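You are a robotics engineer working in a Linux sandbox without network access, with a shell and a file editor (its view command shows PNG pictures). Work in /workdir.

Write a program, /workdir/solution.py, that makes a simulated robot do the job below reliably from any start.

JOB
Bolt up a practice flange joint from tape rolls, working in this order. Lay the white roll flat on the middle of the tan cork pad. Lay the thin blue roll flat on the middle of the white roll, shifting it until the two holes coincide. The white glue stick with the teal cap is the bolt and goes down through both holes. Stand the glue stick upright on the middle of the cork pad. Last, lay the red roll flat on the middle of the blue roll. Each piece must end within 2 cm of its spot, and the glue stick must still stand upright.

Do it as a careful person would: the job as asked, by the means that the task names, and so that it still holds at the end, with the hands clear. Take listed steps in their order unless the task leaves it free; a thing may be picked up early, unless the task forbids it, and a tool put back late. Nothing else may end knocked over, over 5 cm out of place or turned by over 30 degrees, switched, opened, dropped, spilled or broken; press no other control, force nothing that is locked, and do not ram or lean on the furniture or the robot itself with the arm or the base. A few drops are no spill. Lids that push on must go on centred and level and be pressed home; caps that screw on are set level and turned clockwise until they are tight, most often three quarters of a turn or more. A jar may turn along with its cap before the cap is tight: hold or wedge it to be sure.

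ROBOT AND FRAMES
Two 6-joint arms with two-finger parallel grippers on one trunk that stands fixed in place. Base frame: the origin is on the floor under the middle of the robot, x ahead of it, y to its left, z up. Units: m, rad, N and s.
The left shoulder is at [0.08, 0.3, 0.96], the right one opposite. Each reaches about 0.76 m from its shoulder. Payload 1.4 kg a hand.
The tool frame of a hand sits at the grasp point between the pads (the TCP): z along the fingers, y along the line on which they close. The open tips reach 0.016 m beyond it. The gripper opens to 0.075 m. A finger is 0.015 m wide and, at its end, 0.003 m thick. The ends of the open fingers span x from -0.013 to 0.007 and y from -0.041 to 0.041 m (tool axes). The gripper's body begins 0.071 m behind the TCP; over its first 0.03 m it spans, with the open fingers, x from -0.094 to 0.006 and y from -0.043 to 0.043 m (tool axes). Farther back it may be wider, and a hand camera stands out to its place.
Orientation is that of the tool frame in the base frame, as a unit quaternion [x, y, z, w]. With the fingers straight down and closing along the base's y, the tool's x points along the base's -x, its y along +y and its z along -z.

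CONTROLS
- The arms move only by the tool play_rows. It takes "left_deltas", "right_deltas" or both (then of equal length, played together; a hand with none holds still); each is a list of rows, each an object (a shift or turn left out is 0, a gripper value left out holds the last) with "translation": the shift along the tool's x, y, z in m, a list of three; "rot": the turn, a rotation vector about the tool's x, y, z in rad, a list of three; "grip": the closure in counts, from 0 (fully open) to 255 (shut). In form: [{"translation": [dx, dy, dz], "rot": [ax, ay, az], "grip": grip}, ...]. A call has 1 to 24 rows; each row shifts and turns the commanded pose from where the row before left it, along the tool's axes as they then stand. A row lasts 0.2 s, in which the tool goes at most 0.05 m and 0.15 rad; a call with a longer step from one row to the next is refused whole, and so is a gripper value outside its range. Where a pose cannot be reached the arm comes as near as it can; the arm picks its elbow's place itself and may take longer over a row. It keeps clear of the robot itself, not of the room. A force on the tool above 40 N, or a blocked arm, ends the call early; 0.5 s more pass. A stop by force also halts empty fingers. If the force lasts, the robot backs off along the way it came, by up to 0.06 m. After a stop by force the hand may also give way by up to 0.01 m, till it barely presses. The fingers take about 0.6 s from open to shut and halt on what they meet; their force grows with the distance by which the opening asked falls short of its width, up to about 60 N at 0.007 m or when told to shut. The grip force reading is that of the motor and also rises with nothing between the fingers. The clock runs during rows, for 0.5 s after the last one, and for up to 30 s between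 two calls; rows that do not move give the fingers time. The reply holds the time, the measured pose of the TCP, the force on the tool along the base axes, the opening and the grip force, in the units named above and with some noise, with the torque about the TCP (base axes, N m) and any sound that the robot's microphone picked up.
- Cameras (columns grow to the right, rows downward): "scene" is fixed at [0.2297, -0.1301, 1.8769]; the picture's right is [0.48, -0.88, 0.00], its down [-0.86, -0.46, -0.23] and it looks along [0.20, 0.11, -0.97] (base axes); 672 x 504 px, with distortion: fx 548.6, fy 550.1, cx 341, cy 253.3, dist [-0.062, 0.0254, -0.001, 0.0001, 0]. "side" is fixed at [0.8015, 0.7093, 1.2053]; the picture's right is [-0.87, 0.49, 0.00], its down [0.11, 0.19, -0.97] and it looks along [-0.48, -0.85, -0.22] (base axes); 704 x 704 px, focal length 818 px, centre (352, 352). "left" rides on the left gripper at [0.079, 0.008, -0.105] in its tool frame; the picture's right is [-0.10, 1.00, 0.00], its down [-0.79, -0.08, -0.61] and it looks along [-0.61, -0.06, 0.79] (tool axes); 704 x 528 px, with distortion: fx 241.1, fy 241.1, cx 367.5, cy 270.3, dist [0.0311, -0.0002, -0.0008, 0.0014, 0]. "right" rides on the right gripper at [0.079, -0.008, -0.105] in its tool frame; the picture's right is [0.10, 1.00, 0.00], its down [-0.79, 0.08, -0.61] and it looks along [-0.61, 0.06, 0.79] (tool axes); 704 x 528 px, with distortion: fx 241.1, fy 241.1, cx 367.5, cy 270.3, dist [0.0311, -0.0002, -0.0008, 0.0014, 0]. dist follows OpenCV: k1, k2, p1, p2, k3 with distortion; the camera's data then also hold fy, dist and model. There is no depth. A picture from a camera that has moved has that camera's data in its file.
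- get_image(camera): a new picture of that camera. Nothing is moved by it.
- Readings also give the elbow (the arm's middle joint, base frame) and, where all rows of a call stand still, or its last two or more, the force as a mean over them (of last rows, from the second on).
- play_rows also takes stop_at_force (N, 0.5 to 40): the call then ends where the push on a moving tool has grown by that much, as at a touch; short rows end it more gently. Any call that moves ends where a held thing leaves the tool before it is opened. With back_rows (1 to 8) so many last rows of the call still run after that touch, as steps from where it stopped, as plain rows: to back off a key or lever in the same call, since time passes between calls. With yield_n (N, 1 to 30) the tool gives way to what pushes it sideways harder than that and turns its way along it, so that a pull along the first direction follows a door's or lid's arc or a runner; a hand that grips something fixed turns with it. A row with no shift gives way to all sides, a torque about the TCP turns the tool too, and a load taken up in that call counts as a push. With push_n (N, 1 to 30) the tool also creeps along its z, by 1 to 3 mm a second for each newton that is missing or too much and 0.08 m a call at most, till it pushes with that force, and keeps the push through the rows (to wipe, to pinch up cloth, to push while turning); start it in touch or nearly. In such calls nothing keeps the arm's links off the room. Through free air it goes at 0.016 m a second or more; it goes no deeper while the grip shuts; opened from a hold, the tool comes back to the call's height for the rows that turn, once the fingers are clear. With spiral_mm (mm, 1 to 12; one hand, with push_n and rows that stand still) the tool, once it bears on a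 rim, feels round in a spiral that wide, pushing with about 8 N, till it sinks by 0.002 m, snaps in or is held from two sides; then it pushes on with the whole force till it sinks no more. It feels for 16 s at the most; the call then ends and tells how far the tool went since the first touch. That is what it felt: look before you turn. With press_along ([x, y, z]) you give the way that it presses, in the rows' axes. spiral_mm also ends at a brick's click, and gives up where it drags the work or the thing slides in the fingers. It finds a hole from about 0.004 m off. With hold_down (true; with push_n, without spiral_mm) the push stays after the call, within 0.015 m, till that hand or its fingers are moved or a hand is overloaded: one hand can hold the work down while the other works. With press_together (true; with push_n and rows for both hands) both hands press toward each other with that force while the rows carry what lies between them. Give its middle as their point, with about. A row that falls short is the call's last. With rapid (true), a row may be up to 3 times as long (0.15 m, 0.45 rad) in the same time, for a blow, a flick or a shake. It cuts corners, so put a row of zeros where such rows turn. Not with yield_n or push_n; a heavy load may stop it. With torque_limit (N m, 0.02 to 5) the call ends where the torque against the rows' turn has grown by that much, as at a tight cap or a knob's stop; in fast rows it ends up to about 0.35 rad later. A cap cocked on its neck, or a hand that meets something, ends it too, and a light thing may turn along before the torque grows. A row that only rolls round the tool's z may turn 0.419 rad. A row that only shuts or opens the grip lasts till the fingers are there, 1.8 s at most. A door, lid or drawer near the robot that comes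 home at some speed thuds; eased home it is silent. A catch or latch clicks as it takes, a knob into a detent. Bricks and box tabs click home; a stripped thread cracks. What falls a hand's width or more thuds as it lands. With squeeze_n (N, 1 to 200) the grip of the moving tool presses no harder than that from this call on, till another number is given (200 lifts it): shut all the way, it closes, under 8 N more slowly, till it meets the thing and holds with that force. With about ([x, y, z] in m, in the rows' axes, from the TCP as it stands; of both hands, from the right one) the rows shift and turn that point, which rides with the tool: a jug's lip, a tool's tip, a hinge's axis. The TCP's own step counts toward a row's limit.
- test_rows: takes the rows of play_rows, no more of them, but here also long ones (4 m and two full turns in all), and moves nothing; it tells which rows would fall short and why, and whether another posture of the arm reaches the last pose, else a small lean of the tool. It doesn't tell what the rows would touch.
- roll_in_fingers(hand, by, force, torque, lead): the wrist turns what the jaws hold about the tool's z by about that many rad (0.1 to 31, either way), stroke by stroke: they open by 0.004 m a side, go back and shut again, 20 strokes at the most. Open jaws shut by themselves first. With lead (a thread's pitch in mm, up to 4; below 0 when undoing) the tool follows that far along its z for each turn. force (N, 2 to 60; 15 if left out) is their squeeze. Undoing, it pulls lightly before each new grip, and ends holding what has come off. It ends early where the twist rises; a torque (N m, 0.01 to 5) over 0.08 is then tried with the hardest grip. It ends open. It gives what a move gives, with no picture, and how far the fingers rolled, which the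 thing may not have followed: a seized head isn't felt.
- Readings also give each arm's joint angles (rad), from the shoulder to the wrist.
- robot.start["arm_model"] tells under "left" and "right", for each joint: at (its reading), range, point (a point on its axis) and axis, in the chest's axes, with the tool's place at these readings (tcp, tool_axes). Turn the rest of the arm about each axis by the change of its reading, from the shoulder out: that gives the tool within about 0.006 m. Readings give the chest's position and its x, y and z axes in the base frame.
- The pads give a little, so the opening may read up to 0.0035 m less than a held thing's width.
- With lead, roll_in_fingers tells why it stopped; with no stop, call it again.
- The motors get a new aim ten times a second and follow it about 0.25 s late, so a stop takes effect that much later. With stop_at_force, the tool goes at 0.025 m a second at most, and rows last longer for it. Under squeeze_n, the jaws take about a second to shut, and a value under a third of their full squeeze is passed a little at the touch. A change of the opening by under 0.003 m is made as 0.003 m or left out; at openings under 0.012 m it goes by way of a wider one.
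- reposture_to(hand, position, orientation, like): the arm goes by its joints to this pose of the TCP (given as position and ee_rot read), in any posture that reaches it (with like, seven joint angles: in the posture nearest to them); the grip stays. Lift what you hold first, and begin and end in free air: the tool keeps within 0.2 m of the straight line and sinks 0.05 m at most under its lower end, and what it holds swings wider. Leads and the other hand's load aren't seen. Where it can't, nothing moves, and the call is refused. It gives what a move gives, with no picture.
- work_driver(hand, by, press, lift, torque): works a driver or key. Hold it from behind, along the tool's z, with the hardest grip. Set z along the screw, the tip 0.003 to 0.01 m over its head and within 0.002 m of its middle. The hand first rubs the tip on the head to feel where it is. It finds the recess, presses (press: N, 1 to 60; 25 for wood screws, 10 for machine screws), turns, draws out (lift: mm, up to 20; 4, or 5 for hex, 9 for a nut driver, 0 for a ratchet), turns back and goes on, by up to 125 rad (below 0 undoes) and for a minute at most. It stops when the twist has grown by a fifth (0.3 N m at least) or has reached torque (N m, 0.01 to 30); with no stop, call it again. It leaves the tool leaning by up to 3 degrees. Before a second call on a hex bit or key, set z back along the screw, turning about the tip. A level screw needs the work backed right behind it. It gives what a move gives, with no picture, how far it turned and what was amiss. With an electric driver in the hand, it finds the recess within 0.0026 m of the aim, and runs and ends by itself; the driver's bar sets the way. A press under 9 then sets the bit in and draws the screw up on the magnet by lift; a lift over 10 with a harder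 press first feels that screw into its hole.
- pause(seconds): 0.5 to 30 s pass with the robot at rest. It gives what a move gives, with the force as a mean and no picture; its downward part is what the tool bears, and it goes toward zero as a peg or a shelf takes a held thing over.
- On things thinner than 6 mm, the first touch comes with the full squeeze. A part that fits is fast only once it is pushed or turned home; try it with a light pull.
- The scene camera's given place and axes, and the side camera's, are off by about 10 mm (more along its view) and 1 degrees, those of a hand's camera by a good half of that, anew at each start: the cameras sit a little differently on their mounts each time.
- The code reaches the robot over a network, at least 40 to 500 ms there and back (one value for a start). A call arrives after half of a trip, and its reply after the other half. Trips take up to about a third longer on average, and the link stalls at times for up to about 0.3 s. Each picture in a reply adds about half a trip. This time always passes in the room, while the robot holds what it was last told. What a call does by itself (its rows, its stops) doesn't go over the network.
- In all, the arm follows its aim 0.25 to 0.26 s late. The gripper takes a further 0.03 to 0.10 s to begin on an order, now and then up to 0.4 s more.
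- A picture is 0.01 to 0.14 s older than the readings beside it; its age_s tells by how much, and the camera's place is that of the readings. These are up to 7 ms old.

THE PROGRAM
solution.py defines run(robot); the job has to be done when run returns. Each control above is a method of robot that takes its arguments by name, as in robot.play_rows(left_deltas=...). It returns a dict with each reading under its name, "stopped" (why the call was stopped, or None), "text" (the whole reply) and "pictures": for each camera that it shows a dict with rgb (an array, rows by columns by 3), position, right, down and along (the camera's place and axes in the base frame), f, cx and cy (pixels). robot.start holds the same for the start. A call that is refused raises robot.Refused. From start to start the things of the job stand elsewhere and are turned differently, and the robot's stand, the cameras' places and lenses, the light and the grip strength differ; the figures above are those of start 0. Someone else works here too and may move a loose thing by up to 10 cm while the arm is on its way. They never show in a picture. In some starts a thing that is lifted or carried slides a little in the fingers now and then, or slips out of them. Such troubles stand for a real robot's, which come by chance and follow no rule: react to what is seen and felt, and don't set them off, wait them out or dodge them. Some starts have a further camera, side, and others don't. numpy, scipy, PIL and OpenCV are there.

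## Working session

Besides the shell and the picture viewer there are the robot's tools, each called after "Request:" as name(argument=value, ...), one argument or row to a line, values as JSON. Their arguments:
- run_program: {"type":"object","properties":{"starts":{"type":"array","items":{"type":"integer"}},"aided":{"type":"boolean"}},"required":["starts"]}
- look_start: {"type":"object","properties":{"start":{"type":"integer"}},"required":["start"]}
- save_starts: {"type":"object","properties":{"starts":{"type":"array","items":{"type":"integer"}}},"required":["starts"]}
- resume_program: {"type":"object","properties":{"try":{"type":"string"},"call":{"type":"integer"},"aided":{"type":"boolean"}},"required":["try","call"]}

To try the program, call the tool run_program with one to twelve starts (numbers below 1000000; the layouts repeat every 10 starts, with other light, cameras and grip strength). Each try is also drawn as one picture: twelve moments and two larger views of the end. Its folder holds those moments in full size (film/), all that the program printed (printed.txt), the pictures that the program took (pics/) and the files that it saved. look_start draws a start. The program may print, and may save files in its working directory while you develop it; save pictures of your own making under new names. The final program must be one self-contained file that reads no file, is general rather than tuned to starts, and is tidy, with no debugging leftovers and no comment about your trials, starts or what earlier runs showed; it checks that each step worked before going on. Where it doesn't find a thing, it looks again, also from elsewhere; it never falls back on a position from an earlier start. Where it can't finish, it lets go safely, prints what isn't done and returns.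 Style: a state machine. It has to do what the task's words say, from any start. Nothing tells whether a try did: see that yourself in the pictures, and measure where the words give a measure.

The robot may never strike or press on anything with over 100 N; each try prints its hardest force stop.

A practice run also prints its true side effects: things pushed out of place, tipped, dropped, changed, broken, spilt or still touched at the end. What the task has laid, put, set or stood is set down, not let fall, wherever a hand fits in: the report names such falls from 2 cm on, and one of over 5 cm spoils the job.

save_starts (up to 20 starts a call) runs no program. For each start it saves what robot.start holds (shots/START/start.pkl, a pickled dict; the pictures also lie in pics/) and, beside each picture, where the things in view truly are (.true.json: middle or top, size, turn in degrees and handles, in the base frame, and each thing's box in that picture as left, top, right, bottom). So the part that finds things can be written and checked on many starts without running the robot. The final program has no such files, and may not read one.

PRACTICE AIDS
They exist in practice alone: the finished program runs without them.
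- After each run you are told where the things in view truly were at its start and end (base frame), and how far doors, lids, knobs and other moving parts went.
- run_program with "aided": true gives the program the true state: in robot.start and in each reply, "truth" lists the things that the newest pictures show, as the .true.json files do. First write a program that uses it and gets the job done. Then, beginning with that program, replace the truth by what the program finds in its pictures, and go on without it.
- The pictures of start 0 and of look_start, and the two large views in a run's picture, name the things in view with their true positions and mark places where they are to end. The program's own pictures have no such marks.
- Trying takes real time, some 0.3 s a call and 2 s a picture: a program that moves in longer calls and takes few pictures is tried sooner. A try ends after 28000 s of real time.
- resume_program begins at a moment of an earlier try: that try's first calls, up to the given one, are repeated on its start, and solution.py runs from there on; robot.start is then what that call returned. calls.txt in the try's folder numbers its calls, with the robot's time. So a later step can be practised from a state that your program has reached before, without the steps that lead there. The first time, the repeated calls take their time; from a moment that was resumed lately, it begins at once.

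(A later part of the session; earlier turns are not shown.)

```bash
cd /workdir/dev; cat p0_head.py p3_arm.py
```

```text
"""Bolts up a practice flange joint: white roll, blue roll, glue stick and red roll on a cork pad.

The overhead camera keeps a map of the bench. Each hand's camera measures a part relative to the
fingers just before they take it or set it down. A state machine looks, takes the first step of
the job that is not done, does it and looks again.
"""
from collections import Counter
from copy import copy
from dataclasses import dataclass

import cv2
import numpy as np
from scipy.spatial.transform import Rotation

UP = np.array([0.0, 0.0, 1.0])
BENCH_Z = 0.90
BORE = 0.0384
WALL = 0.045  # from a roll's axis to the middle of its pinched wall
RADIUS = {"white": 0.055, "blue": 0.056, "red": 0.055, "stick": 0.0121, "pad": 0.068}
CORE = {"white": 0.039, "blue": 0.041, "red": 0.039}  # where the tape ends and the card core begins
HEIGHT = {"white": 0.048, "blue": 0.025, "red": 0.048, "stick": 0.097, "pad": 0.008}
PAD_HALF = np.array([0.060, 0.045])
CAP_LENGTH = 0.0386
BAND = (0.0156, 0.019)  # the teal ring on the stick, from its foot
ROLLS = ("white", "blue", "red")

STEPS = ("white", "blue", "stick", "red")
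SUPPORT = {"white": "pad", "blue": "white", "stick": "pad", "red": "blue"}
LANDMARK = {"white": "pad", "blue": "white", "stick": "blue", "red": "blue"}
ENTRY = {"white": 0.055, "blue": 0.018, "stick": 0.087, "red": 0.037}  # the straight way down
LABEL = {"white": "white roll", "blue": "blue roll", "red": "red roll", "stick": "glue stick",
         "pad": "cork pad"}


class Trouble(Exception):
    """A step did not go as planned."""


# ---------------------------------------------------------------------------------- geometry

def unit(v):
    return v / (np.linalg.norm(v, axis=-1, keepdims=True) + 1e-12)


def turn(vector):
    vector = np.asarray(vector, float)
    return Rotation.from_rotvec(vector.reshape(-1, 3)).as_matrix().reshape(vector.shape + (3,))


def rotvec(matrix):
    return Rotation.from_matrix(matrix.reshape(-1, 3, 3)).as_rotvec().reshape(matrix.shape[:-1])


def about(axis, angle):
    """Turns by one or many angles about the x (0), y (1) or z (2) axis."""
    return turn(np.multiply.outer(angle, np.eye(3)[axis]))


def rotate(matrix, vector):
    return np.einsum("...ij,...j->...i", matrix, vector)


def swing(a, b):
    """The shortest turn that takes direction a to direction b."""
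    normal = np.cross(a, b)
    return turn(unit(normal) * np.arctan2(np.linalg.norm(normal), a @ b))


def heading(angle):
    return np.stack([np.cos(angle), np.sin(angle), np.zeros_like(angle)], axis=-1)


def pointing(bearing, tilt):
    """Tool axes with the fingers tilted from straight down toward a bearing, closing level."""
    return about(2, bearing) @ about(1, np.pi - tilt)


def apart(a, b):
    """Level distance between points."""
    return np.linalg.norm(a[..., :2] - b[..., :2], axis=-1)


def ramp(x, low, high):
    return np.clip((x - low) / (high - low), 0.0, 1.0)


def corner_distance(beside, above):
    """Signed distance from a block, given the distances beyond its side and beyond its top."""
    inside = np.minimum(np.maximum(beside, above), 0)
    return np.sqrt(np.maximum(beside, 0) ** 2 + np.maximum(above, 0) ** 2) + inside


def ball_distance(balls, points):
    """Signed distance from the nearest of some balls (x, y, z, radius)."""
    return np.min(np.linalg.norm(points[..., None, :] - balls[:, :3], axis=-1) - balls[:, 3], axis=-1, initial=1.0)


def spread(shift, twist):
    """The covariance of a shift and a turn with these standard deviations."""
    return np.diag(np.append(np.broadcast_to(shift, 3), np.broadcast_to(twist, 3)) ** 2)


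def lever(arm):
    """Maps a shift and a turn about one point to those about a point at an arm from it."""
    return np.block([[np.eye(3), np.cross(np.eye(3), arm).T], [np.zeros((3, 3)), np.eye(3)]])


@dataclass
class Pose:
    """One pose or an array of poses."""
    p: np.ndarray
    R: np.ndarray

    def __matmul__(self, other):
        return Pose(self.p + rotate(self.R, other.p), self.R @ other.R)

    def __getitem__(self, index):
        return Pose(self.p[index], self.R[index])

    def inverse(self):
        return Pose(-self.R.T @ self.p, self.R.T)

    def apply(self, points):
        offset = self.p if self.p.ndim == 1 else self.p[..., None, :]
        return points @ np.swapaxes(self.R, -1, -2) + offset

    def carry(self, balls):
        return np.column_stack([self.apply(balls[:, :3]), balls[:, 3]])

    def shifted(self, by):
        return Pose(self.p + by, self.R)

    def toward(self, other, shares):
        shares = np.asarray(shares)[..., None]
        return Pose(self.p + shares * (other.p - self.p),
                    self.R @ turn(shares * rotvec(self.R.T @ other.R)))

    def distance(self, other):
        """How far and by what angle another pose lies from this one."""
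        return np.linalg.norm(other.p - self.p), np.linalg.norm(rotvec(self.R.T @ other.R))

    @property
    def axis(self):
        return self.R[..., 2]

    @property
    def lean(self):
        return np.arccos(np.clip(self.R[..., 2, 2], -1.0, 1.0))

    @property
    def level(self):
        return self.lean < 0.03


ORIGIN = Pose(np.zeros(3), np.eye(3))


# ------------------------------------------------------------------------------------- the arms

FULL_OPENING = 0.075
RELEASE = 0.02  # how far the fingers open to let go
GRIPPED = {"white": (0.010, 0.028), "blue": (0.010, 0.028), "red": (0.010, 0.028), "stick": (0.017, 0.034)}
SQUEEZE = {"white": 200, "blue": 200, "red": 200, "stick": 35}
ELBOW_BEND = 0.24  # the elbow's reading when the arm is straight
PLAY = np.array([3.5, 12.5, 9.0, 6.0, 4.5, 4.5]) * 1e-3  # by how much each joint trails its aim
STRETCH = np.array([0.0, -0.49, 1.0, -0.51, 0.0, 0.0])  # bends the elbow with the hand staying in line
PARK = (35, 0.25, 1.00, 12)  # degrees outward, reach, height and degrees of tilt
LOOKOUTS = ((-15, 0.32, 1.07, 38), (-35, 0.36, 1.09, 48), (5, 0.36, 1.09, 48))
FINGER_BALLS = np.array([[0.000, 0.002, 0.010, 0.006], [0.000, 0.003, -0.010, 0.006],
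                         [-0.003, 0.007, -0.031, 0.009], [-0.007, 0.012, -0.055, 0.013],
                         [-0.028, 0.003, -0.022, 0.007], [-0.050, 0.008, -0.055, 0.014]])
BODY_BALLS = np.array([[x, y, -0.085, 0.016] for x in (-0.010, -0.044, -0.078) for y in (-0.03, 0.0, 0.03)]
                      + [[-0.044, 0, -0.120, 0.034], [-0.044, 0, -0.166, 0.042], [0.020, 0, -0.115, 0.010],
                         [0.048, 0, -0.113, 0.010], [0.083, 0, -0.111, 0.019]])


def hand_balls(width):
    """The gripper and its camera as balls (x, y, z, radius) in the tool frame."""
    finger = FINGER_BALLS + [0, width / 2, 0, 0]
    return np.vstack([finger, finger * [1, -1, 1, 1], BODY_BALLS])


def part_balls(name, pose):
    radius = 0.012
    levels = np.linspace(-1, 1, round(HEIGHT[name] / 2 / radius)) * (HEIGHT[name] / 2 - radius)
    rim = (RADIUS[name] - radius) * heading(np.arange(12 if name in ROLLS else 1) * np.pi / 6)
    centres = pose.apply(np.vstack([rim + level * UP for level in levels]))
    return np.column_stack([centres, np.full(len(centres), radius)])


def box_round(centres, radius):
    return np.vstack([centres + side * radius * axis for side in (-1, 1) for axis in np.eye(3)])


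def hover(tool):
    """The pose from which the open fingers slide on to a grasp, and to which they return."""
    closing = tool.R[..., 1]
    return tool.shifted(0.05 * unit(unit(UP - closing[..., 2:] * closing) - tool.axis))


class Chain:
    """Kinematics of an arm: swivel, shoulder, elbow, wrist pitch, wrist yaw and roll."""

    def __init__(self, model, chest):
        point, axis = np.array(model["point"]) + chest, np.array(model["axis"])
        upper, fore = point[3] - point[1], point[4] - point[3]
        self.base = np.append(point[0, :2], point[1, 2])
        self.out = apart(point[1], point[0])
        self.links = np.linalg.norm([upper, fore, np.cross(point[5] - point[4], axis[5])], axis=1)
        wrist = point[6] + axis[6] * ((point[5] - point[6]) @ axis[6])
        self.wrist = np.array(model["tool_axes"]) @ (wrist - np.array(model["tcp"]) - chest)
        self.low = np.array([-1.5, -1.5, 0.2, -1.52, -1.52, -2.04])
        self.high = np.array([1.5, 2.04, 2.78, 1.52, 1.52, 2.04])

    def solve(self, pose):
        """Joint angles for poses, and how far (m) each pose lies inside the arm's reach."""
        upper, fore, hand = self.links
        wrist = pose.p + pose.R @ self.wrist - self.base
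        swivel = np.arctan2(wrist[..., 1], wrist[..., 0])
        local = about(2, -swivel) @ pose.R
        pitch = np.arctan2(local[..., 0, 2], local[..., 2, 2]) % (2 * np.pi)
        yaw = np.arcsin(local[..., 1, 2].clip(-1, 1))
        roll = np.arctan2(local[..., 1, 0], local[..., 1, 1])
        out = np.hypot(wrist[..., 0], wrist[..., 1]) - self.out - hand * np.sin(pitch)
        up = wrist[..., 2] - hand * np.cos(pitch)
        span = np.hypot(out, up)
        elbow = np.arccos(((span ** 2 - upper ** 2 - fore ** 2) / (2 * upper * fore)).clip(-1, np.cos(self.low[2])))
        shoulder = np.arctan2(out, up) - np.arctan2(fore * np.sin(elbow), upper + fore * np.cos(elbow))
        joints = np.stack([swivel, shoulder, elbow, pitch - shoulder - elbow - ELBOW_BEND, yaw, roll], axis=-1)
        margin = np.minimum(joints - self.low + [0, 0, 1, 0, 0, 0], self.high - joints).min(axis=-1)
        return joints, np.minimum(upper + fore - 0.003 - span, 0.2 * margin)

    def pose(self, joints):
        swivel, shoulder, elbow, bend, yaw, roll = joints.clip(self.low, self.high).T
        angles = np.cumsum([shoulder, elbow, bend + ELBOW_BEND], axis=0)
        wrist = np.stack([self.out + self.links @ np.sin(angles), 0 * swivel, self.links @ np.cos(angles)], axis=-1)
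        R = about(2, swivel) @ about(1, angles[2]) @ about(0, -yaw) @ about(2, roll)
        return Pose(self.base + rotate(about(2, swivel), wrist) - R @ self.wrist, R)


class Hand:
    """One arm. Poses given to it and by it are in the map's frame; the readings differ a little."""

    def __init__(self, robot, side):
        self.robot, self.side = robot, side
        self.outward = 1 if side == "left" else -1
        self.chain = Chain(robot.start["arm_model"][side], np.array(robot.start["chest position"]))
        self.read(robot.start)
        self.command = self.reading
        self.grip = 0
        self.driven = np.zeros(6)  # the side from which each joint was last moved
        self.droop = np.zeros(6)
        self.offset = np.zeros(6)  # shift and turn from the reading to the true pose
        self.doubt = spread(0.018, 0.04)
        self.mount = self.given_mount = self.reading.inverse() @ camera_pose(robot.start["pictures"][side])
        self.held, self.hold = None, None

    def read(self, reply):
        axes = Rotation.from_quat(reply[self.side + "_ee_rot"]).as_matrix()
        self.reading = Pose(np.array(reply[self.side + "_position"]), axes)
        self.elbow = np.array(reply[self.side + "_elbow"])
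        self.width = reply[self.side + "_width"]

    @property
    def pose(self):
        return self.as_mapped(self.reading)

    @property
    def shoulder(self):
        return self.chain.base + self.offset[:3]

    @property
    def parked(self):
        return self.pose.distance(self.station(*PARK))[0] < 0.06

    def as_mapped(self, pose):
        return Pose(pose.p + self.offset[:3], turn(self.offset[3:]) @ pose.R)

    def as_read(self, pose):
        return Pose(pose.p - self.offset[:3], turn(-self.offset[3:]) @ pose.R)

    def slack(self, poses):
        return self.chain.solve(self.as_read(poses))[1]

    def sweep(self, goal, shares):
        """Poses on the way to a goal with all joints turning evenly."""
        start, end = (self.chain.solve(pose)[0] for pose in (self.reading, self.as_read(goal)))
        return self.as_mapped(self.chain.pose(start + np.outer(shares, end - start)))

    def station(self, outward, reach, height, tilt):
        """A pose at a bearing from the shoulder, counted away from the robot's middle."""
        bearing = self.outward * np.radians(outward)
        place = self.chain.base * [1, 1, 0] + reach * heading(bearing) + height * UP
        return Pose(place + self.offset[:3], pointing(bearing, np.radians(tilt)))

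    def balls(self):
        balls = hand_balls(self.width)
        return np.vstack([balls, part_balls(self.held, self.hold)]) if self.held else balls

    def play(self, rows, **options):
        reply = self.robot.play_rows(**{self.side + "_deltas": rows}, **options)
        self.read(reply)
        if reply["stopped"] or "out of reach" in reply["text"]:
            self.command, self.driven = self.reading, np.zeros(6)
            raise Trouble(f"the {self.side} arm stopped: {reply['stopped'] or 'out of reach'}")

    def follow(self, path, step=0.03, free=True):
        """Moves through poses, aiming beyond them by the joints' play and droop."""
        joints = self.chain.solve(self.reading)[0]
        rows = []
        for k, pose in enumerate(path):
            previous, joints = joints, self.chain.solve(self.as_read(pose))[0]
            self.driven = np.clip(self.driven + (joints - previous) / 0.003, -1, 1)
            aim = self.chain.pose(joints + self.droop + PLAY * self.driven)
            way, angle = self.command.distance(aim)
            length = max(way / step, angle / (4 * step), angle / 0.14)
            if length < 0.5 and k < len(path) - 1:
                continue
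            count = max(1, int(np.ceil(length)))
            for point in self.command.toward(aim, np.arange(1, count + 1) / count):
                row = self.command.inverse() @ point
                rows.append({"translation": row.p.tolist(), "rot": rotvec(row.R).tolist(), "grip": self.grip})
                self.command = point
        for k in range(0, len(rows), 24):
            self.play(rows[k:k + 24])
        if free:
            lag = self.chain.solve(self.command)[0] - self.chain.solve(self.reading)[0]
            lag -= PLAY * self.driven
            self.droop = np.clip(lag - (lag[2] - np.clip(lag[2], -0.03, 0.03)) * STRETCH, -0.07, 0.07)

    def move(self, goal, within=0.002, step=0.02):
        """Goes straight to a pose and corrects until the readings show it."""
        way, angle = self.pose.distance(goal)
        count = 1 + int(max(way / 0.015, angle / 0.06))
        self.follow(list(self.pose.toward(goal, np.arange(1, count + 1) / count)), step)
        nearest = self.chain.pose(self.chain.solve(self.as_read(goal))[0])
        for attempt in range(3):
            way, angle = self.reading.distance(nearest)
            if way < within and angle < 10 * within:
                return
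            if attempt and self.reading.p[2] > nearest.p[2] + 0.012:
                raise Trouble(f"the {self.side} hand is held up")
            self.follow([goal], step)

    def set_width(self, width, **options):
        self.grip = int(np.clip(round(255 * (1 - width / FULL_OPENING)), 0, 255))
        self.play([{"grip": self.grip}], **options)

    def grips(self, name):
        return GRIPPED[name][0] < self.width < GRIPPED[name][1]

    def shut_on(self, name, pose):
        self.set_width(0.0, squeeze_n=SQUEEZE[name])
        if not self.grips(name):
            raise Trouble(f"the fingers missed the {LABEL[name]}")
        self.held, self.hold = name, self.pose.inverse() @ pose
        if name == "stick":  # the pads square and centre it
            R = swing(self.hold.axis, unit(self.hold.axis * [1, 0, 1]))
            self.hold = Pose(R @ self.hold.p * [1, 0, 1], R @ self.hold.R)

    def let_go(self):
        """Opens the fingers, unless they are open or shut on nothing, and draws them out."""
        if self.held or self.grip == 255 and self.width > 0.005:
            self.held = None
            self.set_width(self.width + RELEASE)
        self.move(hover(self.pose), within=0.02, step=0.012)

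    def picture(self):
        return self.robot.get_image(camera=self.side)["pictures"][self.side]

    def view(self):
        """A new picture in the map's frame, with the gripper masked."""
        picture = self.picture()
        self.reading = camera_pose(picture) @ self.given_mount.inverse()
        self.doubt += spread(0.001, 0.006)
        view = View(picture, self.pose @ self.mount)
        finger = np.array([[7, 0, 17], [7, 3, 17], [-10, 0, 16], [7, 25, -55], [7, 25, -70], [-85, 0, -68]])
        for side in (-1, 1):
            view.hide(self.pose.apply((finger / 1000 + [0, self.width / 2, 0]) * [1, side, 1]))
        view.hide(self.pose.apply(np.array([[x, y, z] for x in (0.008, -0.09) for y in (-0.045, 0.045)
                                            for z in (-0.064, -0.13)])))
        return view

    def hide_in(self, view):
        """Masks this arm in a picture from a fixed camera."""
        elbow, wrist = self.elbow + self.offset[:3], self.pose.apply(self.chain.wrist)
        margin = 0.015 + np.sqrt(self.doubt[0, 0])
        view.hide(box_round(np.array([self.shoulder, elbow]), 0.08))
        view.hide(box_round(np.array([elbow, wrist + 0.06 * UP, wrist]), 0.06 + margin))
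        for ball in self.balls():
            view.hide(box_round(self.pose.apply(ball[:3])[None], ball[3] + margin))

    def calibrate(self):
        """Finds how the camera sits on the gripper, from the fingers' outline at two openings."""
        views = []
        for width in (FULL_OPENING, 0.044):
            self.set_width(width)
            edges = finger_edges(self.width, -self.outward)
            views.append((View(self.picture(), self.mount), lambda eye, edges=edges: edges))
        doubt = spread(0.006, 0.008)
        starts = [locate(view, model, ORIGIN, doubt).pose for view, model in views]
        fit = max((refine(views, start, ORIGIN, doubt, 4) for start in starts), key=lambda fit: fit.hits)
        if fit.share > 0.6:
            self.mount = fit.pose.inverse() @ self.mount
        return fit.share > 0.6

    def sight(self, view, model, known):
        """Fits a mapped part in this hand's picture and, if it is there, corrects the offset by it."""
        slope = -lever(known.p - self.pose.p)
        doubt = slope @ self.doubt @ slope.T + map_doubt(known)
        view.camera = self.pose @ self.mount
        fit = locate(view, model, known, doubt)
        if fit.clear:
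            seen = self.pose.inverse() @ fit.pose
            gain = self.doubt @ slope.T @ np.linalg.inv(doubt)
            self.offset += gain @ fit.change
            self.doubt -= gain @ (doubt - fit.doubt) @ gain.T
            fit.pose = self.pose @ seen
        return fit

    def look(self, view, bench, target=None):
        """Sights the mapped parts that are in view, the target last; returns the target's fit."""
        if self.held:
            view.hide(skin(self.held, self.pose @ self.hold))
        models = {name: bench.model(name, pose) for name, pose in bench.parts.items()}
        size = {name: view.shows(laid_out(view, models[name], pose)[1]).sum() / apart(pose.p, view.camera.p)
                for name, pose in bench.parts.items()}
        for name in sorted(models, key=lambda name: size[name] * bench.parts[name].level, reverse=True)[:3]:
            self.sight(view, models[name], bench.parts[name])
        return target and self.sight(view, models[target], bench.parts[target])

    def check_hold(self, view, bench):
        """Measures how the held part sits in the fingers."""
        expected = self.pose @ self.hold
        slope = lever(expected.p - self.pose.p)
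        model = bench.model(self.held, expected)
        fit = locate(view, model, expected, slope @ spread(0.003, 0.04) @ slope.T)
        for pivot in (0.0, -0.3, 0.3):
            guess = self.pose @ Pose(np.zeros(3), about(1, pivot)) @ self.hold
            other = locate(view, model, guess, slope @ spread(0.007, 0.13) @ slope.T)
            fit = other if other.merit > fit.merit + 10 * abs(pivot) else fit
            if fit.share > 0.75:
                break
        if fit.clear and fit.shown > 2 * FEWEST_EDGES:
            self.hold = self.pose.inverse() @ Pose(fit.pose.p, swing(expected.axis, fit.pose.axis) @ expected.R)
        return fit

    def forget(self, shift=0.004):
        """The offset changes with the arm's posture and load."""
        self.doubt += spread(shift, 0.018)
```

```bash
cd /workdir/dev; cat p4_plan.py
```

```text
# ------------------------------------------------------------------------------------- planning

OPENING = {"white": 0.044, "blue": 0.044, "red": 0.044, "stick": 0.052}
BITE = {"white": 0.026, "blue": 0.016, "red": 0.024, "stick": 0.022}  # fingertips below the top
LIFT = 0.022
EXTRA_MOVE, DRAG = 3.5, 1.5  # the costs of carrying a part once more, and of dragging it
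SLANTS = (0.0, -0.05, 0.05, -0.1, 0.1)  # a roll may be set down this far from level, at a cost
SPINS = Pose(np.zeros((72, 3)), about(2, np.arange(72) * np.pi / 36))


@dataclass
class Plan:
    """A hand's way of taking a part, of setting it down at a goal, of dragging it there or taking it over there."""
    hand: Hand
    name: str
    tool: Pose
    goal: Pose
    cost: float
    means: str = "carry"


def rise(bench, name, pose):
    """How far a part at this pose has to go straight up to be free."""
    return max(ENTRY[name], LIFT) if bench.in_joint(pose) else LIFT


def grasps(name, level):
    """Tool poses in the part's frame, and their costs: rolls are pinched by their wall, the stick by its cap."""
    if name in ROLLS:
        tilts, sides = range(20 if level else -16, 64, 3), (-WALL, WALL)
    else:
        tilts, sides = range(25, 86, 5) if level else range(-160, 161, 8), (0.0,)
    tilt, side = (grid.ravel() for grid in np.meshgrid(np.radians(tilts), sides))
    sin, cos, tan = np.sin(tilt), np.cos(tilt), np.tan(tilt)
    bite, back = BITE[name], np.zeros_like(tilt)
    if name in ROLLS:  # much tilted fingers must bite less deeply, or the curved wall wedges out of them
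        bite = np.minimum(bite, 0.04 / np.maximum(tan, 0.1) ** 2)
        back = 0.016 * sin + 0.001 * cos - bite * tan / 2
    elif not level:  # the fingertips must stay above the bench
        back = np.sign(tilt) * np.maximum(0.016 * np.abs(sin) + 0.0065 * np.abs(cos) - 0.008, 0)
    height = HEIGHT[name] / 2 - bite + 0.016 * cos + 0.0065 * np.abs(sin)
    cost = 2 * (tilt - 0.6) ** 2 + 200 * (BITE[name] - bite)
    return Pose(np.column_stack([-back, side, height]), pointing(0.0, tilt)), cost


def foot_grasps():
    """Grips on the foot of the lying stick, and their costs. Fingers that come down askew square it as they shut."""
    tilt, skew = (grid.ravel() for grid in np.meshgrid(np.radians(np.arange(-156, 157, 8)),
                                                       np.radians([0, -15, 15, -30, 30])))
    R = about(0, skew) @ pointing(0.0, tilt)
    tip = np.column_stack([np.sign(tilt) * (0.008 - 0.0065 * np.abs(np.cos(tilt))), 0 * tilt, 0 * tilt - 0.028])
    return Pose(tip - 0.016 * R[..., 2], R), 12 * skew ** 2


def strain(bench, hand, tools, balls, skip):
    """Zero for poses well within reach and clear of everything, infinite for impossible ones."""
    slack = hand.slack(tools)
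    cost, reached = np.full(slack.shape, np.inf), slack > 0.002
    gaps = bench.clearance(tools[reached].apply(balls[:, :3]), skip) - balls[:, 3]
    tight = 2 * ramp(slack[reached], 0.04, 0.0) ** 2 + np.sum(ramp(gaps, 0.028, 0.0) ** 2, axis=-1)
    cost[reached] = np.where(gaps.min(axis=-1) > 0.003, tight, np.inf)
    return cost


def exposure(bench, places):
    """The cost of holding a part high up, or near the bench's edge."""
    return 3 * (places[..., 2] - BENCH_Z) + 0.6 * ramp(bench.edge_gap[cells(places)], 0.12, 0.0) ** 2


def workable(bench, hand, name, tool):
    """Whether a planned tool pose is still possible now that it has been corrected."""
    balls = hand_balls(hand.width)
    gaps = bench.clearance(tool.apply(balls[:, :3]), (name,)) - balls[:, 3]
    return hand.slack(tool) > -0.002 and gaps.min() > -0.003


def rate(bench, hand, name, pose, grips, width):
    """For each grip, the best tool pose round a part at this pose, and its cost."""
    tools = (pose @ SPINS)[None] @ grips[:, None]
    balls = hand_balls(width)
    stages = (tools, hover(tools), tools.shifted(rise(bench, name, pose) * UP))
    cost = sum(strain(bench, hand, stage, balls, (name,)) for stage in stages)
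    cost += 0.3 * (1 - np.sum(unit(tools.axis * [1, 1, 0]) * unit((tools.p - hand.shoulder) * [1, 1, 0]), axis=-1))
    best = np.arange(len(cost)), cost.argmin(axis=1)
    return tools[best], cost[best]


def hooks(name):
    """Poses of the shut fingertips in a roll's hole, in its frame, and how deep each one hooks."""
    tilt, roll, overlap = (grid.ravel() for grid in np.meshgrid(
        np.radians(np.arange(38, 82, 2)), np.radians([-90, -60, -30, 0, 30, 60, 90]),
        [-0.009, -0.004, 0.006, 0.013, 0.018, 0.024, 0.030]))
    depth = overlap * np.tan(np.pi / 2 - tilt - 0.17 * np.abs(np.sin(roll)))
    depth = depth.clip(0, HEIGHT[name] - 0.012)
    R = pointing(0.0, tilt) @ about(2, roll)
    corner = rotate(R, np.array([0.0062, 0.0, 0.016]))
    tip = np.column_stack([overlap - BORE, 0 * depth, HEIGHT[name] / 2 - depth])
    return Pose(tip - corner, R), depth


def cheapest(plans):
    best = min(filter(None, plans), key=lambda plan: plan.cost, default=None)
    return best if best is not None and np.isfinite(best.cost) else None


class Mover:
    """Plans how one part gets to its seat: at once, by way of a free spot, or dragged first."""

    def __init__(self, bench, hands, name):
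        self.bench, self.hands, self.name = bench, hands, name
        self.source = bench.parts.get(name)
        self.seat = bench.seat(name) if "pad" in bench.parts else None
        self.slants = SLANTS if name in ROLLS else SLANTS[:1]
        self.grips, self.grip_costs, self.seat_costs = {}, {}, {}
        for level in (True, False):
            self.grips[level], self.grip_costs[level] = grasps(name, level)
            self.seat_costs[level] = {hand: self.setting(hand, self.seat, self.grips[level], self.slants)[1]
                                      for hand in hands if self.seat}
        self.picks = {hand: self.taking(hand, self.source) for hand in hands if self.source}

    def taking(self, hand, pose):
        """For each grip that suits a part at this pose, the tool pose that takes it, and its cost."""
        tools, cost = rate(self.bench, hand, self.name, pose, self.grips[pose.level], OPENING[self.name])
        return tools, cost + self.grip_costs[pose.level]

    def setting(self, hand, goal, grips, slants):
        """For each grip, the tool's axes that set the part down at a goal, and the cost."""
        width = RELEASE + (RADIUS[self.name] - BORE if self.name in ROLLS else 2 * RADIUS[self.name])
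        rated = [rate(self.bench, hand, self.name, goal, grips @ Pose(np.zeros(3), about(1, slant)), width)
                 for slant in slants]
        costs = np.array([cost + 20 * abs(slant) for slant, (_, cost) in zip(slants, rated)])
        axes = np.array([tools.R for tools, _ in rated])
        return axes[costs.argmin(axis=0), np.arange(costs.shape[1])], costs.min(axis=0)

    def carry(self, goal, slants=SLANTS[:1]):
        """The next move that brings the part to a goal: setting it down if held, else taking it."""
        plans = []
        for hand in self.hands:
            if hand.held == self.name:
                (axes,), (cost,) = self.setting(hand, goal, hand.hold.inverse()[None], slants)
                pose = Pose(goal.p, axes @ hand.hold.R)
                pose = pose.shifted((underside(self.name, goal) - underside(self.name, pose)) * UP)
                plans.append(Plan(hand, self.name, pose @ hand.hold.inverse(), pose, cost))
            elif hand in self.picks and np.isfinite(self.picks[hand][1]).any():
                tools, cost = self.picks[hand]
                cost = cost + self.setting(hand, goal, self.grips[self.source.level], slants)[1]
                plans.append(Plan(hand, self.name, tools[cost.argmin()], goal, cost.min()))
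        return cheapest(plans)

    def onward(self, spot):
        """The cost of taking the part from a spot to its seat."""
        return min((np.min(self.taking(hand, spot)[1] + cost)
                    for hand, cost in self.seat_costs[spot.level].items() if np.isfinite(cost).any()), default=np.inf)

    def spots(self, margin=0.02):
        places = np.column_stack([GRID_X[::16, ::16].ravel(), GRID_Y[::16, ::16].ravel()])
        reach = np.min([apart(places, hand.shoulder) for hand in self.hands], axis=0)
        free = (self.bench.room_for(self.name, places) > margin) & (reach < 0.64)
        return [resting(self.name, xy, BENCH_Z) for xy in places[free]]

    def aside(self, near, avoid=np.zeros((0, 3))):
        """A move that leaves the part on the bare bench, near a point and clear of some others."""
        spots = [spot for spot in self.spots() if np.all(apart(avoid, spot.p) > RADIUS[self.name] + 0.06)]
        plans = [self.carry(spot) for spot in sorted(spots, key=lambda spot: apart(spot.p, near))[:30]]
        for plan in filter(None, plans):
            plan.cost += 5 * apart(plan.goal.p, near) + min(self.onward(plan.goal), 2 * EXTRA_MOVE)
        return cheapest(plans) or self.relay() or self.askew()

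    def relay(self):
        plans = [self.carry(spot) for spot in self.spots()]
        for plan in filter(None, plans):
            plan.cost += EXTRA_MOVE + self.onward(plan.goal)
        return cheapest(plans)

    def askew(self):
        """Takes a fallen part by a grip that does not suit its seat, so as to get a better one afterwards."""
        plans = []
        for hand in self.hands if self.source and not self.source.level else ():
            grips, grip_cost = foot_grasps() if self.name == "stick" else (self.grips[False], self.grip_costs[False])
            tools, cost = rate(self.bench, hand, self.name, self.source, grips, OPENING[self.name])
            cost += grip_cost + (2 if self.name == "stick" else 4) * EXTRA_MOVE
            plans.append(Plan(hand, self.name, tools[cost.argmin()], self.source, cost.min()))
        return cheapest(plans)

    def regrip(self):
        """Gets rid of such a grip: the stick is handed over, a roll set down at the least slant possible."""
        if self.source:
            return None
        if self.name == "stick":
            return self.hand_over()
        return cheapest(self.carry(spot, np.arange(-0.7, 0.71, 0.1)) for spot in self.spots())

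    def hand_over(self):
        """Finds where the free hand can take the stick by its cap from the hand that holds its foot."""
        giver, taker = sorted(self.hands, key=lambda hand: hand.held is None)
        onward = self.grip_costs[True] + np.minimum(self.seat_costs[True][taker], EXTRA_MOVE)
        grips, balls = SPINS @ self.grips[True][onward.argmin()], hand_balls(OPENING[self.name])
        gaps = ball_distance(giver.hold.inverse().carry(balls), grips.apply(balls[:, :3])) - balls[:, 3]
        crowding = np.where(gaps.min(axis=1) > 0.008, np.sum(ramp(gaps, 0.04, 0.0) ** 2, axis=1), np.inf)
        random = np.random.default_rng(2)
        poses = Pose(random.uniform([0.4, -0.25, 1.0], [0.7, 0.25, 1.15], (8000, 3)), turn(random.normal(size=(8000, 3))))
        offers = poses @ giver.hold.inverse()
        cost = sum(strain(self.bench, giver, stage, giver.balls(), ()) for stage in (offers, hover(offers)))
        cost += 0.5 * np.linalg.norm(rotvec(giver.pose.R.T @ offers.R), axis=1) + 0.5 * poses.lean
        cost += exposure(self.bench, poses.p)
        best = np.argsort(cost)[:500]
        tools = poses[best, None] @ grips[None]
        cost = cost[best, None] + crowding + sum(strain(self.bench, taker, stage, balls, ()) for stage in (tools, hover(tools)))
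        k = np.unravel_index(cost.argmin(), cost.shape)
        return cheapest([Plan(taker, self.name, tools[k], poses[best[k[0]]], cost[k] + EXTRA_MOVE, "hand over")])

    def drag(self, hand):
        """Draws a roll that lies too far off toward the hand's shoulder."""
        bench, name, source = self.bench, self.name, self.source
        away = source.p - hand.shoulder
        shapes, depth = hooks(name)
        balls, plans = hand_balls(0.0), []
        least_room = min(0.012, bench.room_for(name, source.p) - 0.003)
        for way in np.arctan2(away[1], away[0]) + np.radians([0, -12, 12, -24, 24, -36, 36]):
            tools = Pose(source.p, about(2, way)) @ shapes
            cost = sum(strain(bench, hand, stage, balls, (name,)) for stage in (tools, hover(tools)))
            cost += DRAG + 12 * ramp(depth, 0.014, 0.0) ** 2
            for length in np.arange(0.02, 0.21, 0.02):
                shift = -length * heading(way)
                cost[np.isinf(strain(bench, hand, tools.shifted(shift), balls, (name,)))] = np.inf
                if np.isinf(cost.min()) or bench.room_for(name, source.p + shift) < least_room:
                    break
                goal = source.shifted(shift)
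                total = cost.min() + self.onward(goal) + 4 * length
                plans.append(Plan(hand, name, tools[cost.argmin()], goal, total, "drag"))
        return cheapest(plans)

    def best(self):
        plan = self.carry(self.seat, self.slants)
        if plan and plan.cost < EXTRA_MOVE:
            return plan
        plans = [plan, self.relay(), self.askew()]
        if self.name == "stick":
            plans.append(self.regrip())
        if self.name in ROLLS and self.source and self.source.level and self.source.p[2] < BENCH_Z + HEIGHT[self.name]:
            plans += [self.drag(hand) for hand in self.hands]
        return cheapest(plans) or self.regrip()


def next_move(bench, hands, name):
    """The best move toward seating a part; it may be to take a later part out of the hand's way."""
    plan = Mover(bench, hands, name).best()
    if name not in bench.parts or plan and plan.cost < EXTRA_MOVE:
        return plan
    for other in STEPS[STEPS.index(name) + 1:]:
        if other in bench.parts and apart(bench.parts[other].p, bench.parts[name].p) < 0.25:
            free = Mover(bench.without(other), hands, name).best()
            if free and (plan is None or free.cost + EXTRA_MOVE < plan.cost):
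                balls = hand_balls(OPENING[name])[:, :3]
                needed = np.vstack([free.tool.apply(balls), hover(free.tool).apply(balls), skin(name, free.goal)])
                plan = Mover(bench, hands, other).aside(bench.parts[other].p, needed) or plan
                break
    return plan


def route(bench, hand, goal):
    """A path to a pose that stays within reach and keeps the hand and its load clear."""
    knots = np.linspace(0, 4, 45)
    line = hand.pose.toward(goal, ramp(knots, 1, 3))
    if hand.slack(line).min() < -0.06:
        line = hand.sweep(goal, ramp(knots, 1, 3))
    bends = np.maximum(0, 1 - np.abs(knots[:, None] - [1, 2, 3]))
    balls, skip = hand.balls(), (hand.held,)
    ends = line[[0, -1]].apply(balls[:, :3])
    end_gaps = bench.clearance(ends, skip) - balls[:, 3]
    end_slack = hand.slack(line[[0, -1]])

    def paths(vias):
        change = bends @ vias
        return Pose(line.p + change[..., :3], turn(change[..., 3:]) @ line.R)

    def judge(path):
        points = path.apply(balls[:, :3]).astype(np.float32)
        gaps = bench.clearance(points, skip) - balls[:, 3]
        wanted, reserve = 0.028, 0.015
        for k, end in enumerate((line[0], line[-1])):
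            gone = np.linalg.norm(path.p - end.p, axis=-1)
            wanted = np.minimum(wanted, end_gaps[k] + 0.4 * gone[..., None])
            reserve = np.minimum(reserve, end_slack[k] + 0.1 * gone)
        lack = np.maximum((wanted - gaps).max(axis=-1), 2 * (reserve - hand.slack(path))).clip(0)
        length = np.linalg.norm(np.diff(points[..., [0, -1], :], axis=-3), axis=-1).mean(axis=-1).sum(axis=-1)
        risk = exposure(bench, (path @ hand.hold).p).mean(axis=-1) if hand.held else 0.0
        return length + risk + 40 * lack.max(axis=-1) + 60 * lack.mean(axis=-1), lack.max(axis=-1)

    random = np.random.default_rng(1)
    spread = np.array([0.035, 0.035, 0.035, 0.1, 0.12, 0.12])
    vias = (random.normal(size=(150, 1, 6)) + 0.6 * random.normal(size=(150, 3, 6)) + [0, 0, 1, 0, 0, 0]) * spread
    vias[0] = 0
    for stage in range(14):
        cost, lack = judge(paths(vias))
        best = vias[np.argsort(cost)[:10]]
        if stage >= (8 if hand.held else 3) and lack[cost.argmin()] < 0.003:
            break
        vias = np.vstack([best, np.repeat(best, 12, axis=0)
                          + random.normal(size=(120, 3, 6)) * spread * 0.5 * 0.87 ** stage])
    if lack[cost.argmin()] > 0.017:
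        raise Trouble(f"no clear way for the {hand.side} hand")
    return list(paths(best[0])[1:])
```

```bash
cd /workdir/dev; cat p5_job.py
```

```text
# ---------------------------------------------------------------------------- the state machine

WELL_SET, SET = 0.010, 0.016  # a part farther from its spot is set again: at first, and at the most
MOST_TROUBLES, MOST_MOVES = 16, 45


class Job:
    """Each state is a method that does its work and returns the next state."""

    def __init__(self, robot):
        self.robot = robot
        self.hands = [Hand(robot, side) for side in ("left", "right")]
        self.unaligned = list(self.hands)
        self.bench = Bench()
        self.overhead = None
        self.plan = None
        self.way_back = None  # the plan that puts the held part back
        self.laid = set()
        self.doubted = {}
        self.settings = Counter()
        self.searches = self.dead_ends = self.moves = self.troubles = 0

    def run(self):
        state = self.get_ready
        while state:
            try:
                state = state()
            except (Trouble, self.robot.Refused) as trouble:
                print(f"Trouble: {trouble}.")
                self.troubles += 1
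                state = self.recover if self.troubles < MOST_TROUBLES + 4 else self.report

    # States

    def get_ready(self):
        for hand in self.hands:
            hand.move(hand.pose.shifted([-0.03, 0.0, 0.115]), within=0.02, step=0.03)
            hand.move(hand.station(*PARK), within=0.02, step=0.03)
        return self.survey

    def survey(self):
        """Brings the map up to date from the overhead camera."""
        self.park_free_hands()
        picture = self.robot.get_image(camera="scene")["pictures"]["scene"]
        self.overhead = self.overhead or overhead_pose(picture)
        view = View(picture, self.overhead)
        for hand in self.hands:
            hand.hide_in(view)
        for name in self.not_held():
            self.bench.update(view, name)
        if self.bench.parts:
            self.bench.map_things(view)
        if self.unaligned:
            return self.align
        return self.search if self.missing() else self.choose

    def align(self):
        """Ties each hand's camera to its fingers, and its readings to the map."""
        hand = self.unaligned[0]
        for lookout in LOOKOUTS:
            self.travel(hand, hand.station(*lookout))
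            if hand.calibrate():
                break
        hand.look(hand.view(), self.bench)
        self.unaligned.pop(0)
        self.park_free_hands()
        return self.align if self.unaligned else self.survey

    def search(self):
        """Looks from elsewhere for what the overhead picture did not show."""
        print("Looking again for the " + ", ".join(LABEL[name] for name in self.missing()) + ".")
        self.searches += 1
        if self.searches > 2 + len(LOOKOUTS):
            return self.give_up
        loaded = self.loaded()
        if loaded and self.searches == 1:
            self.travel(loaded, self.lifted(self.way_back))
        elif self.searches > 1:
            for hand in self.hands:
                if not hand.held:
                    self.travel(hand, hand.station(*LOOKOUTS[self.searches % len(LOOKOUTS)]))
                view = hand.view()
                for name in self.missing():
                    pose = self.bench.find(view, name, doubt=0.01)
                    if pose:
                        self.bench.parts[name] = pose
                self.park_free_hands()
        return self.survey if self.missing() else self.choose

    def choose(self):
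        """Plans the next move of the first step that is not done."""
        self.searches = 0
        self.moves += 1
        name, loaded = next(iter(self.undone()), None), self.loaded()
        if name is None:
            return self.report
        in_the_way = self.in_the_way(name)
        if loaded and (loaded.held != name or in_the_way):
            mover = Mover(self.bench, self.hands, loaded.held)
            self.plan = mover.aside(loaded.pose.p) or mover.regrip()
        elif in_the_way:
            self.plan = Mover(self.bench, self.hands, in_the_way).aside(self.bench.parts[in_the_way].p)
        else:
            self.plan = next_move(self.bench, self.hands, name)
        self.dead_ends = 0 if self.plan else self.dead_ends + 1
        if self.moves > MOST_MOVES or self.dead_ends > 2:
            return self.give_up
        if self.plan is None:
            raise Trouble(f"no way to bring the {LABEL[name]} to its place")
        self.park_free_hands(self.plan.hand)
        carry = self.place if loaded else self.pick
        return {"carry": carry, "drag": self.drag, "hand over": self.hand_over}[self.plan.means]

    def pick(self):
        hand, name = self.plan.hand, self.plan.name
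        if not self.grasp():
            return self.choose
        self.laid.discard(name)
        hand.move(self.lifted(self.way_back), within=0.006, step=0.012)
        self.check_hold(hand, hand.view())
        print(f"Took the {LABEL[name]} with the {hand.side} hand.")
        return self.survey

    def hand_over(self):
        plan, giver = self.plan, self.loaded()
        self.travel(giver, plan.goal @ giver.hold.inverse())
        view = giver.view()
        self.check_hold(giver, view)
        giver.look(view, self.bench)
        self.bench.parts[plan.name] = giver.pose @ giver.hold
        plan.tool = giver.pose @ giver.hold @ plan.goal.inverse() @ plan.tool
        if not self.grasp():
            raise Trouble(f"the {plan.hand.side} hand can't get at the {LABEL[plan.name]}")
        giver.let_go()
        print(f"Handed the {LABEL[plan.name]} over.")
        return self.survey

    def place(self):
        hand, name, goal = self.plan.hand, self.plan.name, self.plan.goal
        above = rise(self.bench, name, goal) * UP
        self.travel(hand, self.lifted(self.plan))
        for _ in range(3):
            tool = self.line_up()
            if not workable(self.bench, hand, name, tool):
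                return self.choose
            if apart(hand.pose.p, tool.p) < 0.003 and hand.pose.distance(tool)[1] < 0.03:
                break
            hand.move(tool.shifted(above), step=0.012)
        hand.move(tool.shifted(0.007 * UP), step=0.012)
        tool = self.line_up(insist=False)
        if hand.pose.distance(tool)[1] > 0.1 or apart(hand.pose.p, tool.p) > 0.012:
            raise Trouble(f"the {LABEL[name]} is not over its place")
        hand.move(tool.shifted(0.004 * UP), within=0.0015, step=0.008)
        self.touch_down(hand, tool)
        pose = hand.pose @ hand.hold
        self.bench.parts[name] = pose if pose.lean > 1 else resting(name, pose.p, underside(name, goal))
        if self.bench.in_joint(goal):
            self.laid.add(name)
            self.settings[name] += 1
        hand.let_go()
        print(f"Set the {LABEL[name]} down.")
        return self.survey

    def drag(self):
        hand, name = self.plan.hand, self.plan.name
        hand.set_width(0.0, squeeze_n=SQUEEZE[name])
        if not self.home_in():
            return self.choose
        hand.move(self.aim().shifted(0.012 * UP), within=0.003, step=0.012)
        tool = self.aim(insist=False).shifted(-0.008 * UP)
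        end = tool.shifted((self.plan.goal.p - self.bench.parts[name].p) * 1.05)
        hand.follow([tool], step=0.008, free=False)
        hand.follow(list(tool.toward(end, np.linspace(0, 1, 16)[1:])), step=0.008, free=False)
        self.bench.parts[name] = self.plan.goal
        hand.move(hand.pose.shifted(0.035 * UP), within=0.02, step=0.012)
        print(f"Drew the {LABEL[name]} nearer.")
        return self.survey

    def recover(self):
        """Frees the hands that were at work, and looks anew."""
        reply = self.robot.pause(seconds=1.0)
        for hand in self.hands:
            hand.read(reply)
            if hand.held and not hand.grips(hand.held):
                print(f"The {LABEL[hand.held]} has slipped out of the fingers.")
                hand.let_go()
            elif hand.held:
                self.bench.parts.pop(hand.held, None)
                part = hand.pose @ hand.hold
                up = rise(self.bench, hand.held, part)
                lack = (seat_height(hand.held) if up > LIFT else BENCH_Z) + up - underside(hand.held, part)
                if lack > 0.005:
                    hand.move(hand.pose.shifted(lack * UP), within=0.02, step=0.012)
            elif self.plan and hand is self.plan.hand and not hand.parked:
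                hand.let_go()
            hand.forget(0.0 if hand.parked else 0.008)
        self.plan = None
        return self.survey if self.troubles < MOST_TROUBLES else self.give_up

    def give_up(self):
        """Sets down what is held and clears the hands."""
        loaded = self.loaded()
        if loaded:
            self.plan = Mover(self.bench, self.hands, loaded.held).aside(loaded.pose.p) or self.way_back
            self.place()
        self.park_free_hands()
        return self.report

    def report(self):
        undone = self.undone()
        print("Not in place: " + ", ".join(LABEL[name] for name in undone) + "." if undone else "The joint is done.")

    # What is known

    def loaded(self):
        return next((hand for hand in self.hands if hand.held), None)

    def not_held(self):
        return [name for name in (*reversed(STEPS), "pad") if all(hand.held != name for hand in self.hands)]

    def missing(self):
        """What the next step needs and the map lacks."""
        step = next(iter(self.undone()), None)
        return [name for name in self.not_held()
                if name not in self.bench.parts and step and name in (step, "pad", *STEPS[:STEPS.index(step)])]

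    def undone(self):
        def done(name):
            final = self.settings[name] >= 3 or any(later in self.laid for later in STEPS[STEPS.index(name) + 1:])
            return name in self.laid and self.bench.miss(name) < (SET if final else WELL_SET)
        return [name for name in STEPS if not done(name)]

    def in_the_way(self, name):
        """A later part that lies on this one or on its seat, and has to be taken off first."""
        parts, seat = self.bench.parts, self.bench.seat(name)
        for later in reversed(STEPS[STEPS.index(name) + 1:]):
            if later in parts and (apart(parts[later].p, seat.p) < 0.05
                                   or name in parts and later in self.bench.covers(name)):
                return later
        return None

    # Skills

    def travel(self, hand, goal):
        bench = self.bench
        for other in self.hands:
            if other is not hand and not other.parked:
                bench = bench.beside(other.pose.carry(other.balls()))
        hand.follow(route(bench, hand, goal), step=0.022 if hand.held else 0.035)
        hand.forget()

    def park_free_hands(self, spared=None):
        for hand in self.hands:
            if not (hand.held or hand.parked or hand is spared):
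                self.travel(hand, hand.station(*PARK))

    def lifted(self, plan):
        return plan.tool.shifted(rise(self.bench, plan.name, plan.goal) * UP)

    def measure(self, hand, view, name, insist):
        """Corrects the map's pose of a part by the hand's camera.

        If it is not seen, the map stands; with insist, only once the overhead camera has confirmed it.
        """
        known, fit = self.bench.parts[name], hand.look(view, self.bench, name)
        if insist and not fit.clear:
            stray = locate(view, self.bench.model(name, known), known, spread([0.01, 0.01, 0.004], 0.12))
            fit = stray if stray.share > 0.7 and stray.shown > 3 * FEWEST_EDGES else fit
        confirmed = name in self.doubted and apart(self.doubted[name].p, known.p) < 0.005
        if fit.clear:
            axis = UP if known.level and fit.pose.lean < 0.07 else fit.pose.axis
            self.bench.parts[name] = Pose(fit.pose.p, swing(known.axis, axis) @ known.R)
        elif insist and fit.shown >= FEWEST_EDGES and not confirmed:
            self.doubted[name] = self.bench.parts.pop(name)
            raise Trouble(f"the {LABEL[name]} is not where it was")
        return self.bench.parts[name]

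    def aim(self, insist=True):
        """Carries the planned tool pose along with the part as it is seen now."""
        plan = self.plan
        grip = self.bench.parts[plan.name].inverse() @ plan.tool
        plan.tool = self.measure(plan.hand, plan.hand.view(), plan.name, insist) @ grip
        return plan.tool

    def home_in(self):
        """Goes to hover over the part. False if, seen from there, the plan does not work."""
        plan = self.plan
        self.travel(plan.hand, hover(plan.tool))
        if not workable(self.bench, plan.hand, plan.name, self.aim()):
            return False
        plan.hand.move(hover(plan.tool), within=0.004)
        return True

    def grasp(self):
        """Shuts the fingers on the part as planned. False if, seen from nearby, the plan does not work."""
        hand, name = self.plan.hand, self.plan.name
        hand.set_width(OPENING[name])
        if not self.home_in():
            return False
        hand.move(self.aim(), step=0.012)
        tool, pose = self.aim(insist=False), self.bench.parts[name]
        if hand.pose.distance(tool)[0] > 0.003:
            hand.move(tool, step=0.012)
        hand.shut_on(name, pose)
        self.way_back = Plan(hand, name, tool, self.bench.parts.pop(name), 0.0)
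        return True

    def check_hold(self, hand, view):
        if not hand.grips(hand.held):
            raise Trouble(f"the {LABEL[hand.held]} is no longer held")
        hand.check_hold(view, self.bench)

    def line_up(self, insist=True):
        """The tool pose that puts the held part on its goal, as both are seen now."""
        plan, hand = self.plan, self.plan.hand
        view = hand.view()
        self.check_hold(hand, view)
        if self.bench.in_joint(plan.goal):
            known = self.bench.parts[LANDMARK[plan.name]]
            plan.goal = plan.goal.shifted(self.measure(hand, view, LANDMARK[plan.name], insist).p - known.p)
        else:
            hand.look(view, self.bench)
        R = swing(plan.tool.R @ hand.hold.axis, plan.goal.axis) @ plan.tool.R
        return Pose(plan.goal.p - R @ hand.hold.p, R)

    @staticmethod
    def touch_down(hand, tool):
        """Lowers the aim until the hand no longer follows it."""
        for depth in np.arange(0.004, 0.032, 0.004):
            hand.follow([tool.shifted(-depth * UP)], step=0.006, free=False)
            if hand.pose.p[2] > tool.p[2] - depth + 0.004:
                return
        raise Trouble("nothing bears the part")


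def run(robot):
    Job(robot).run()
```

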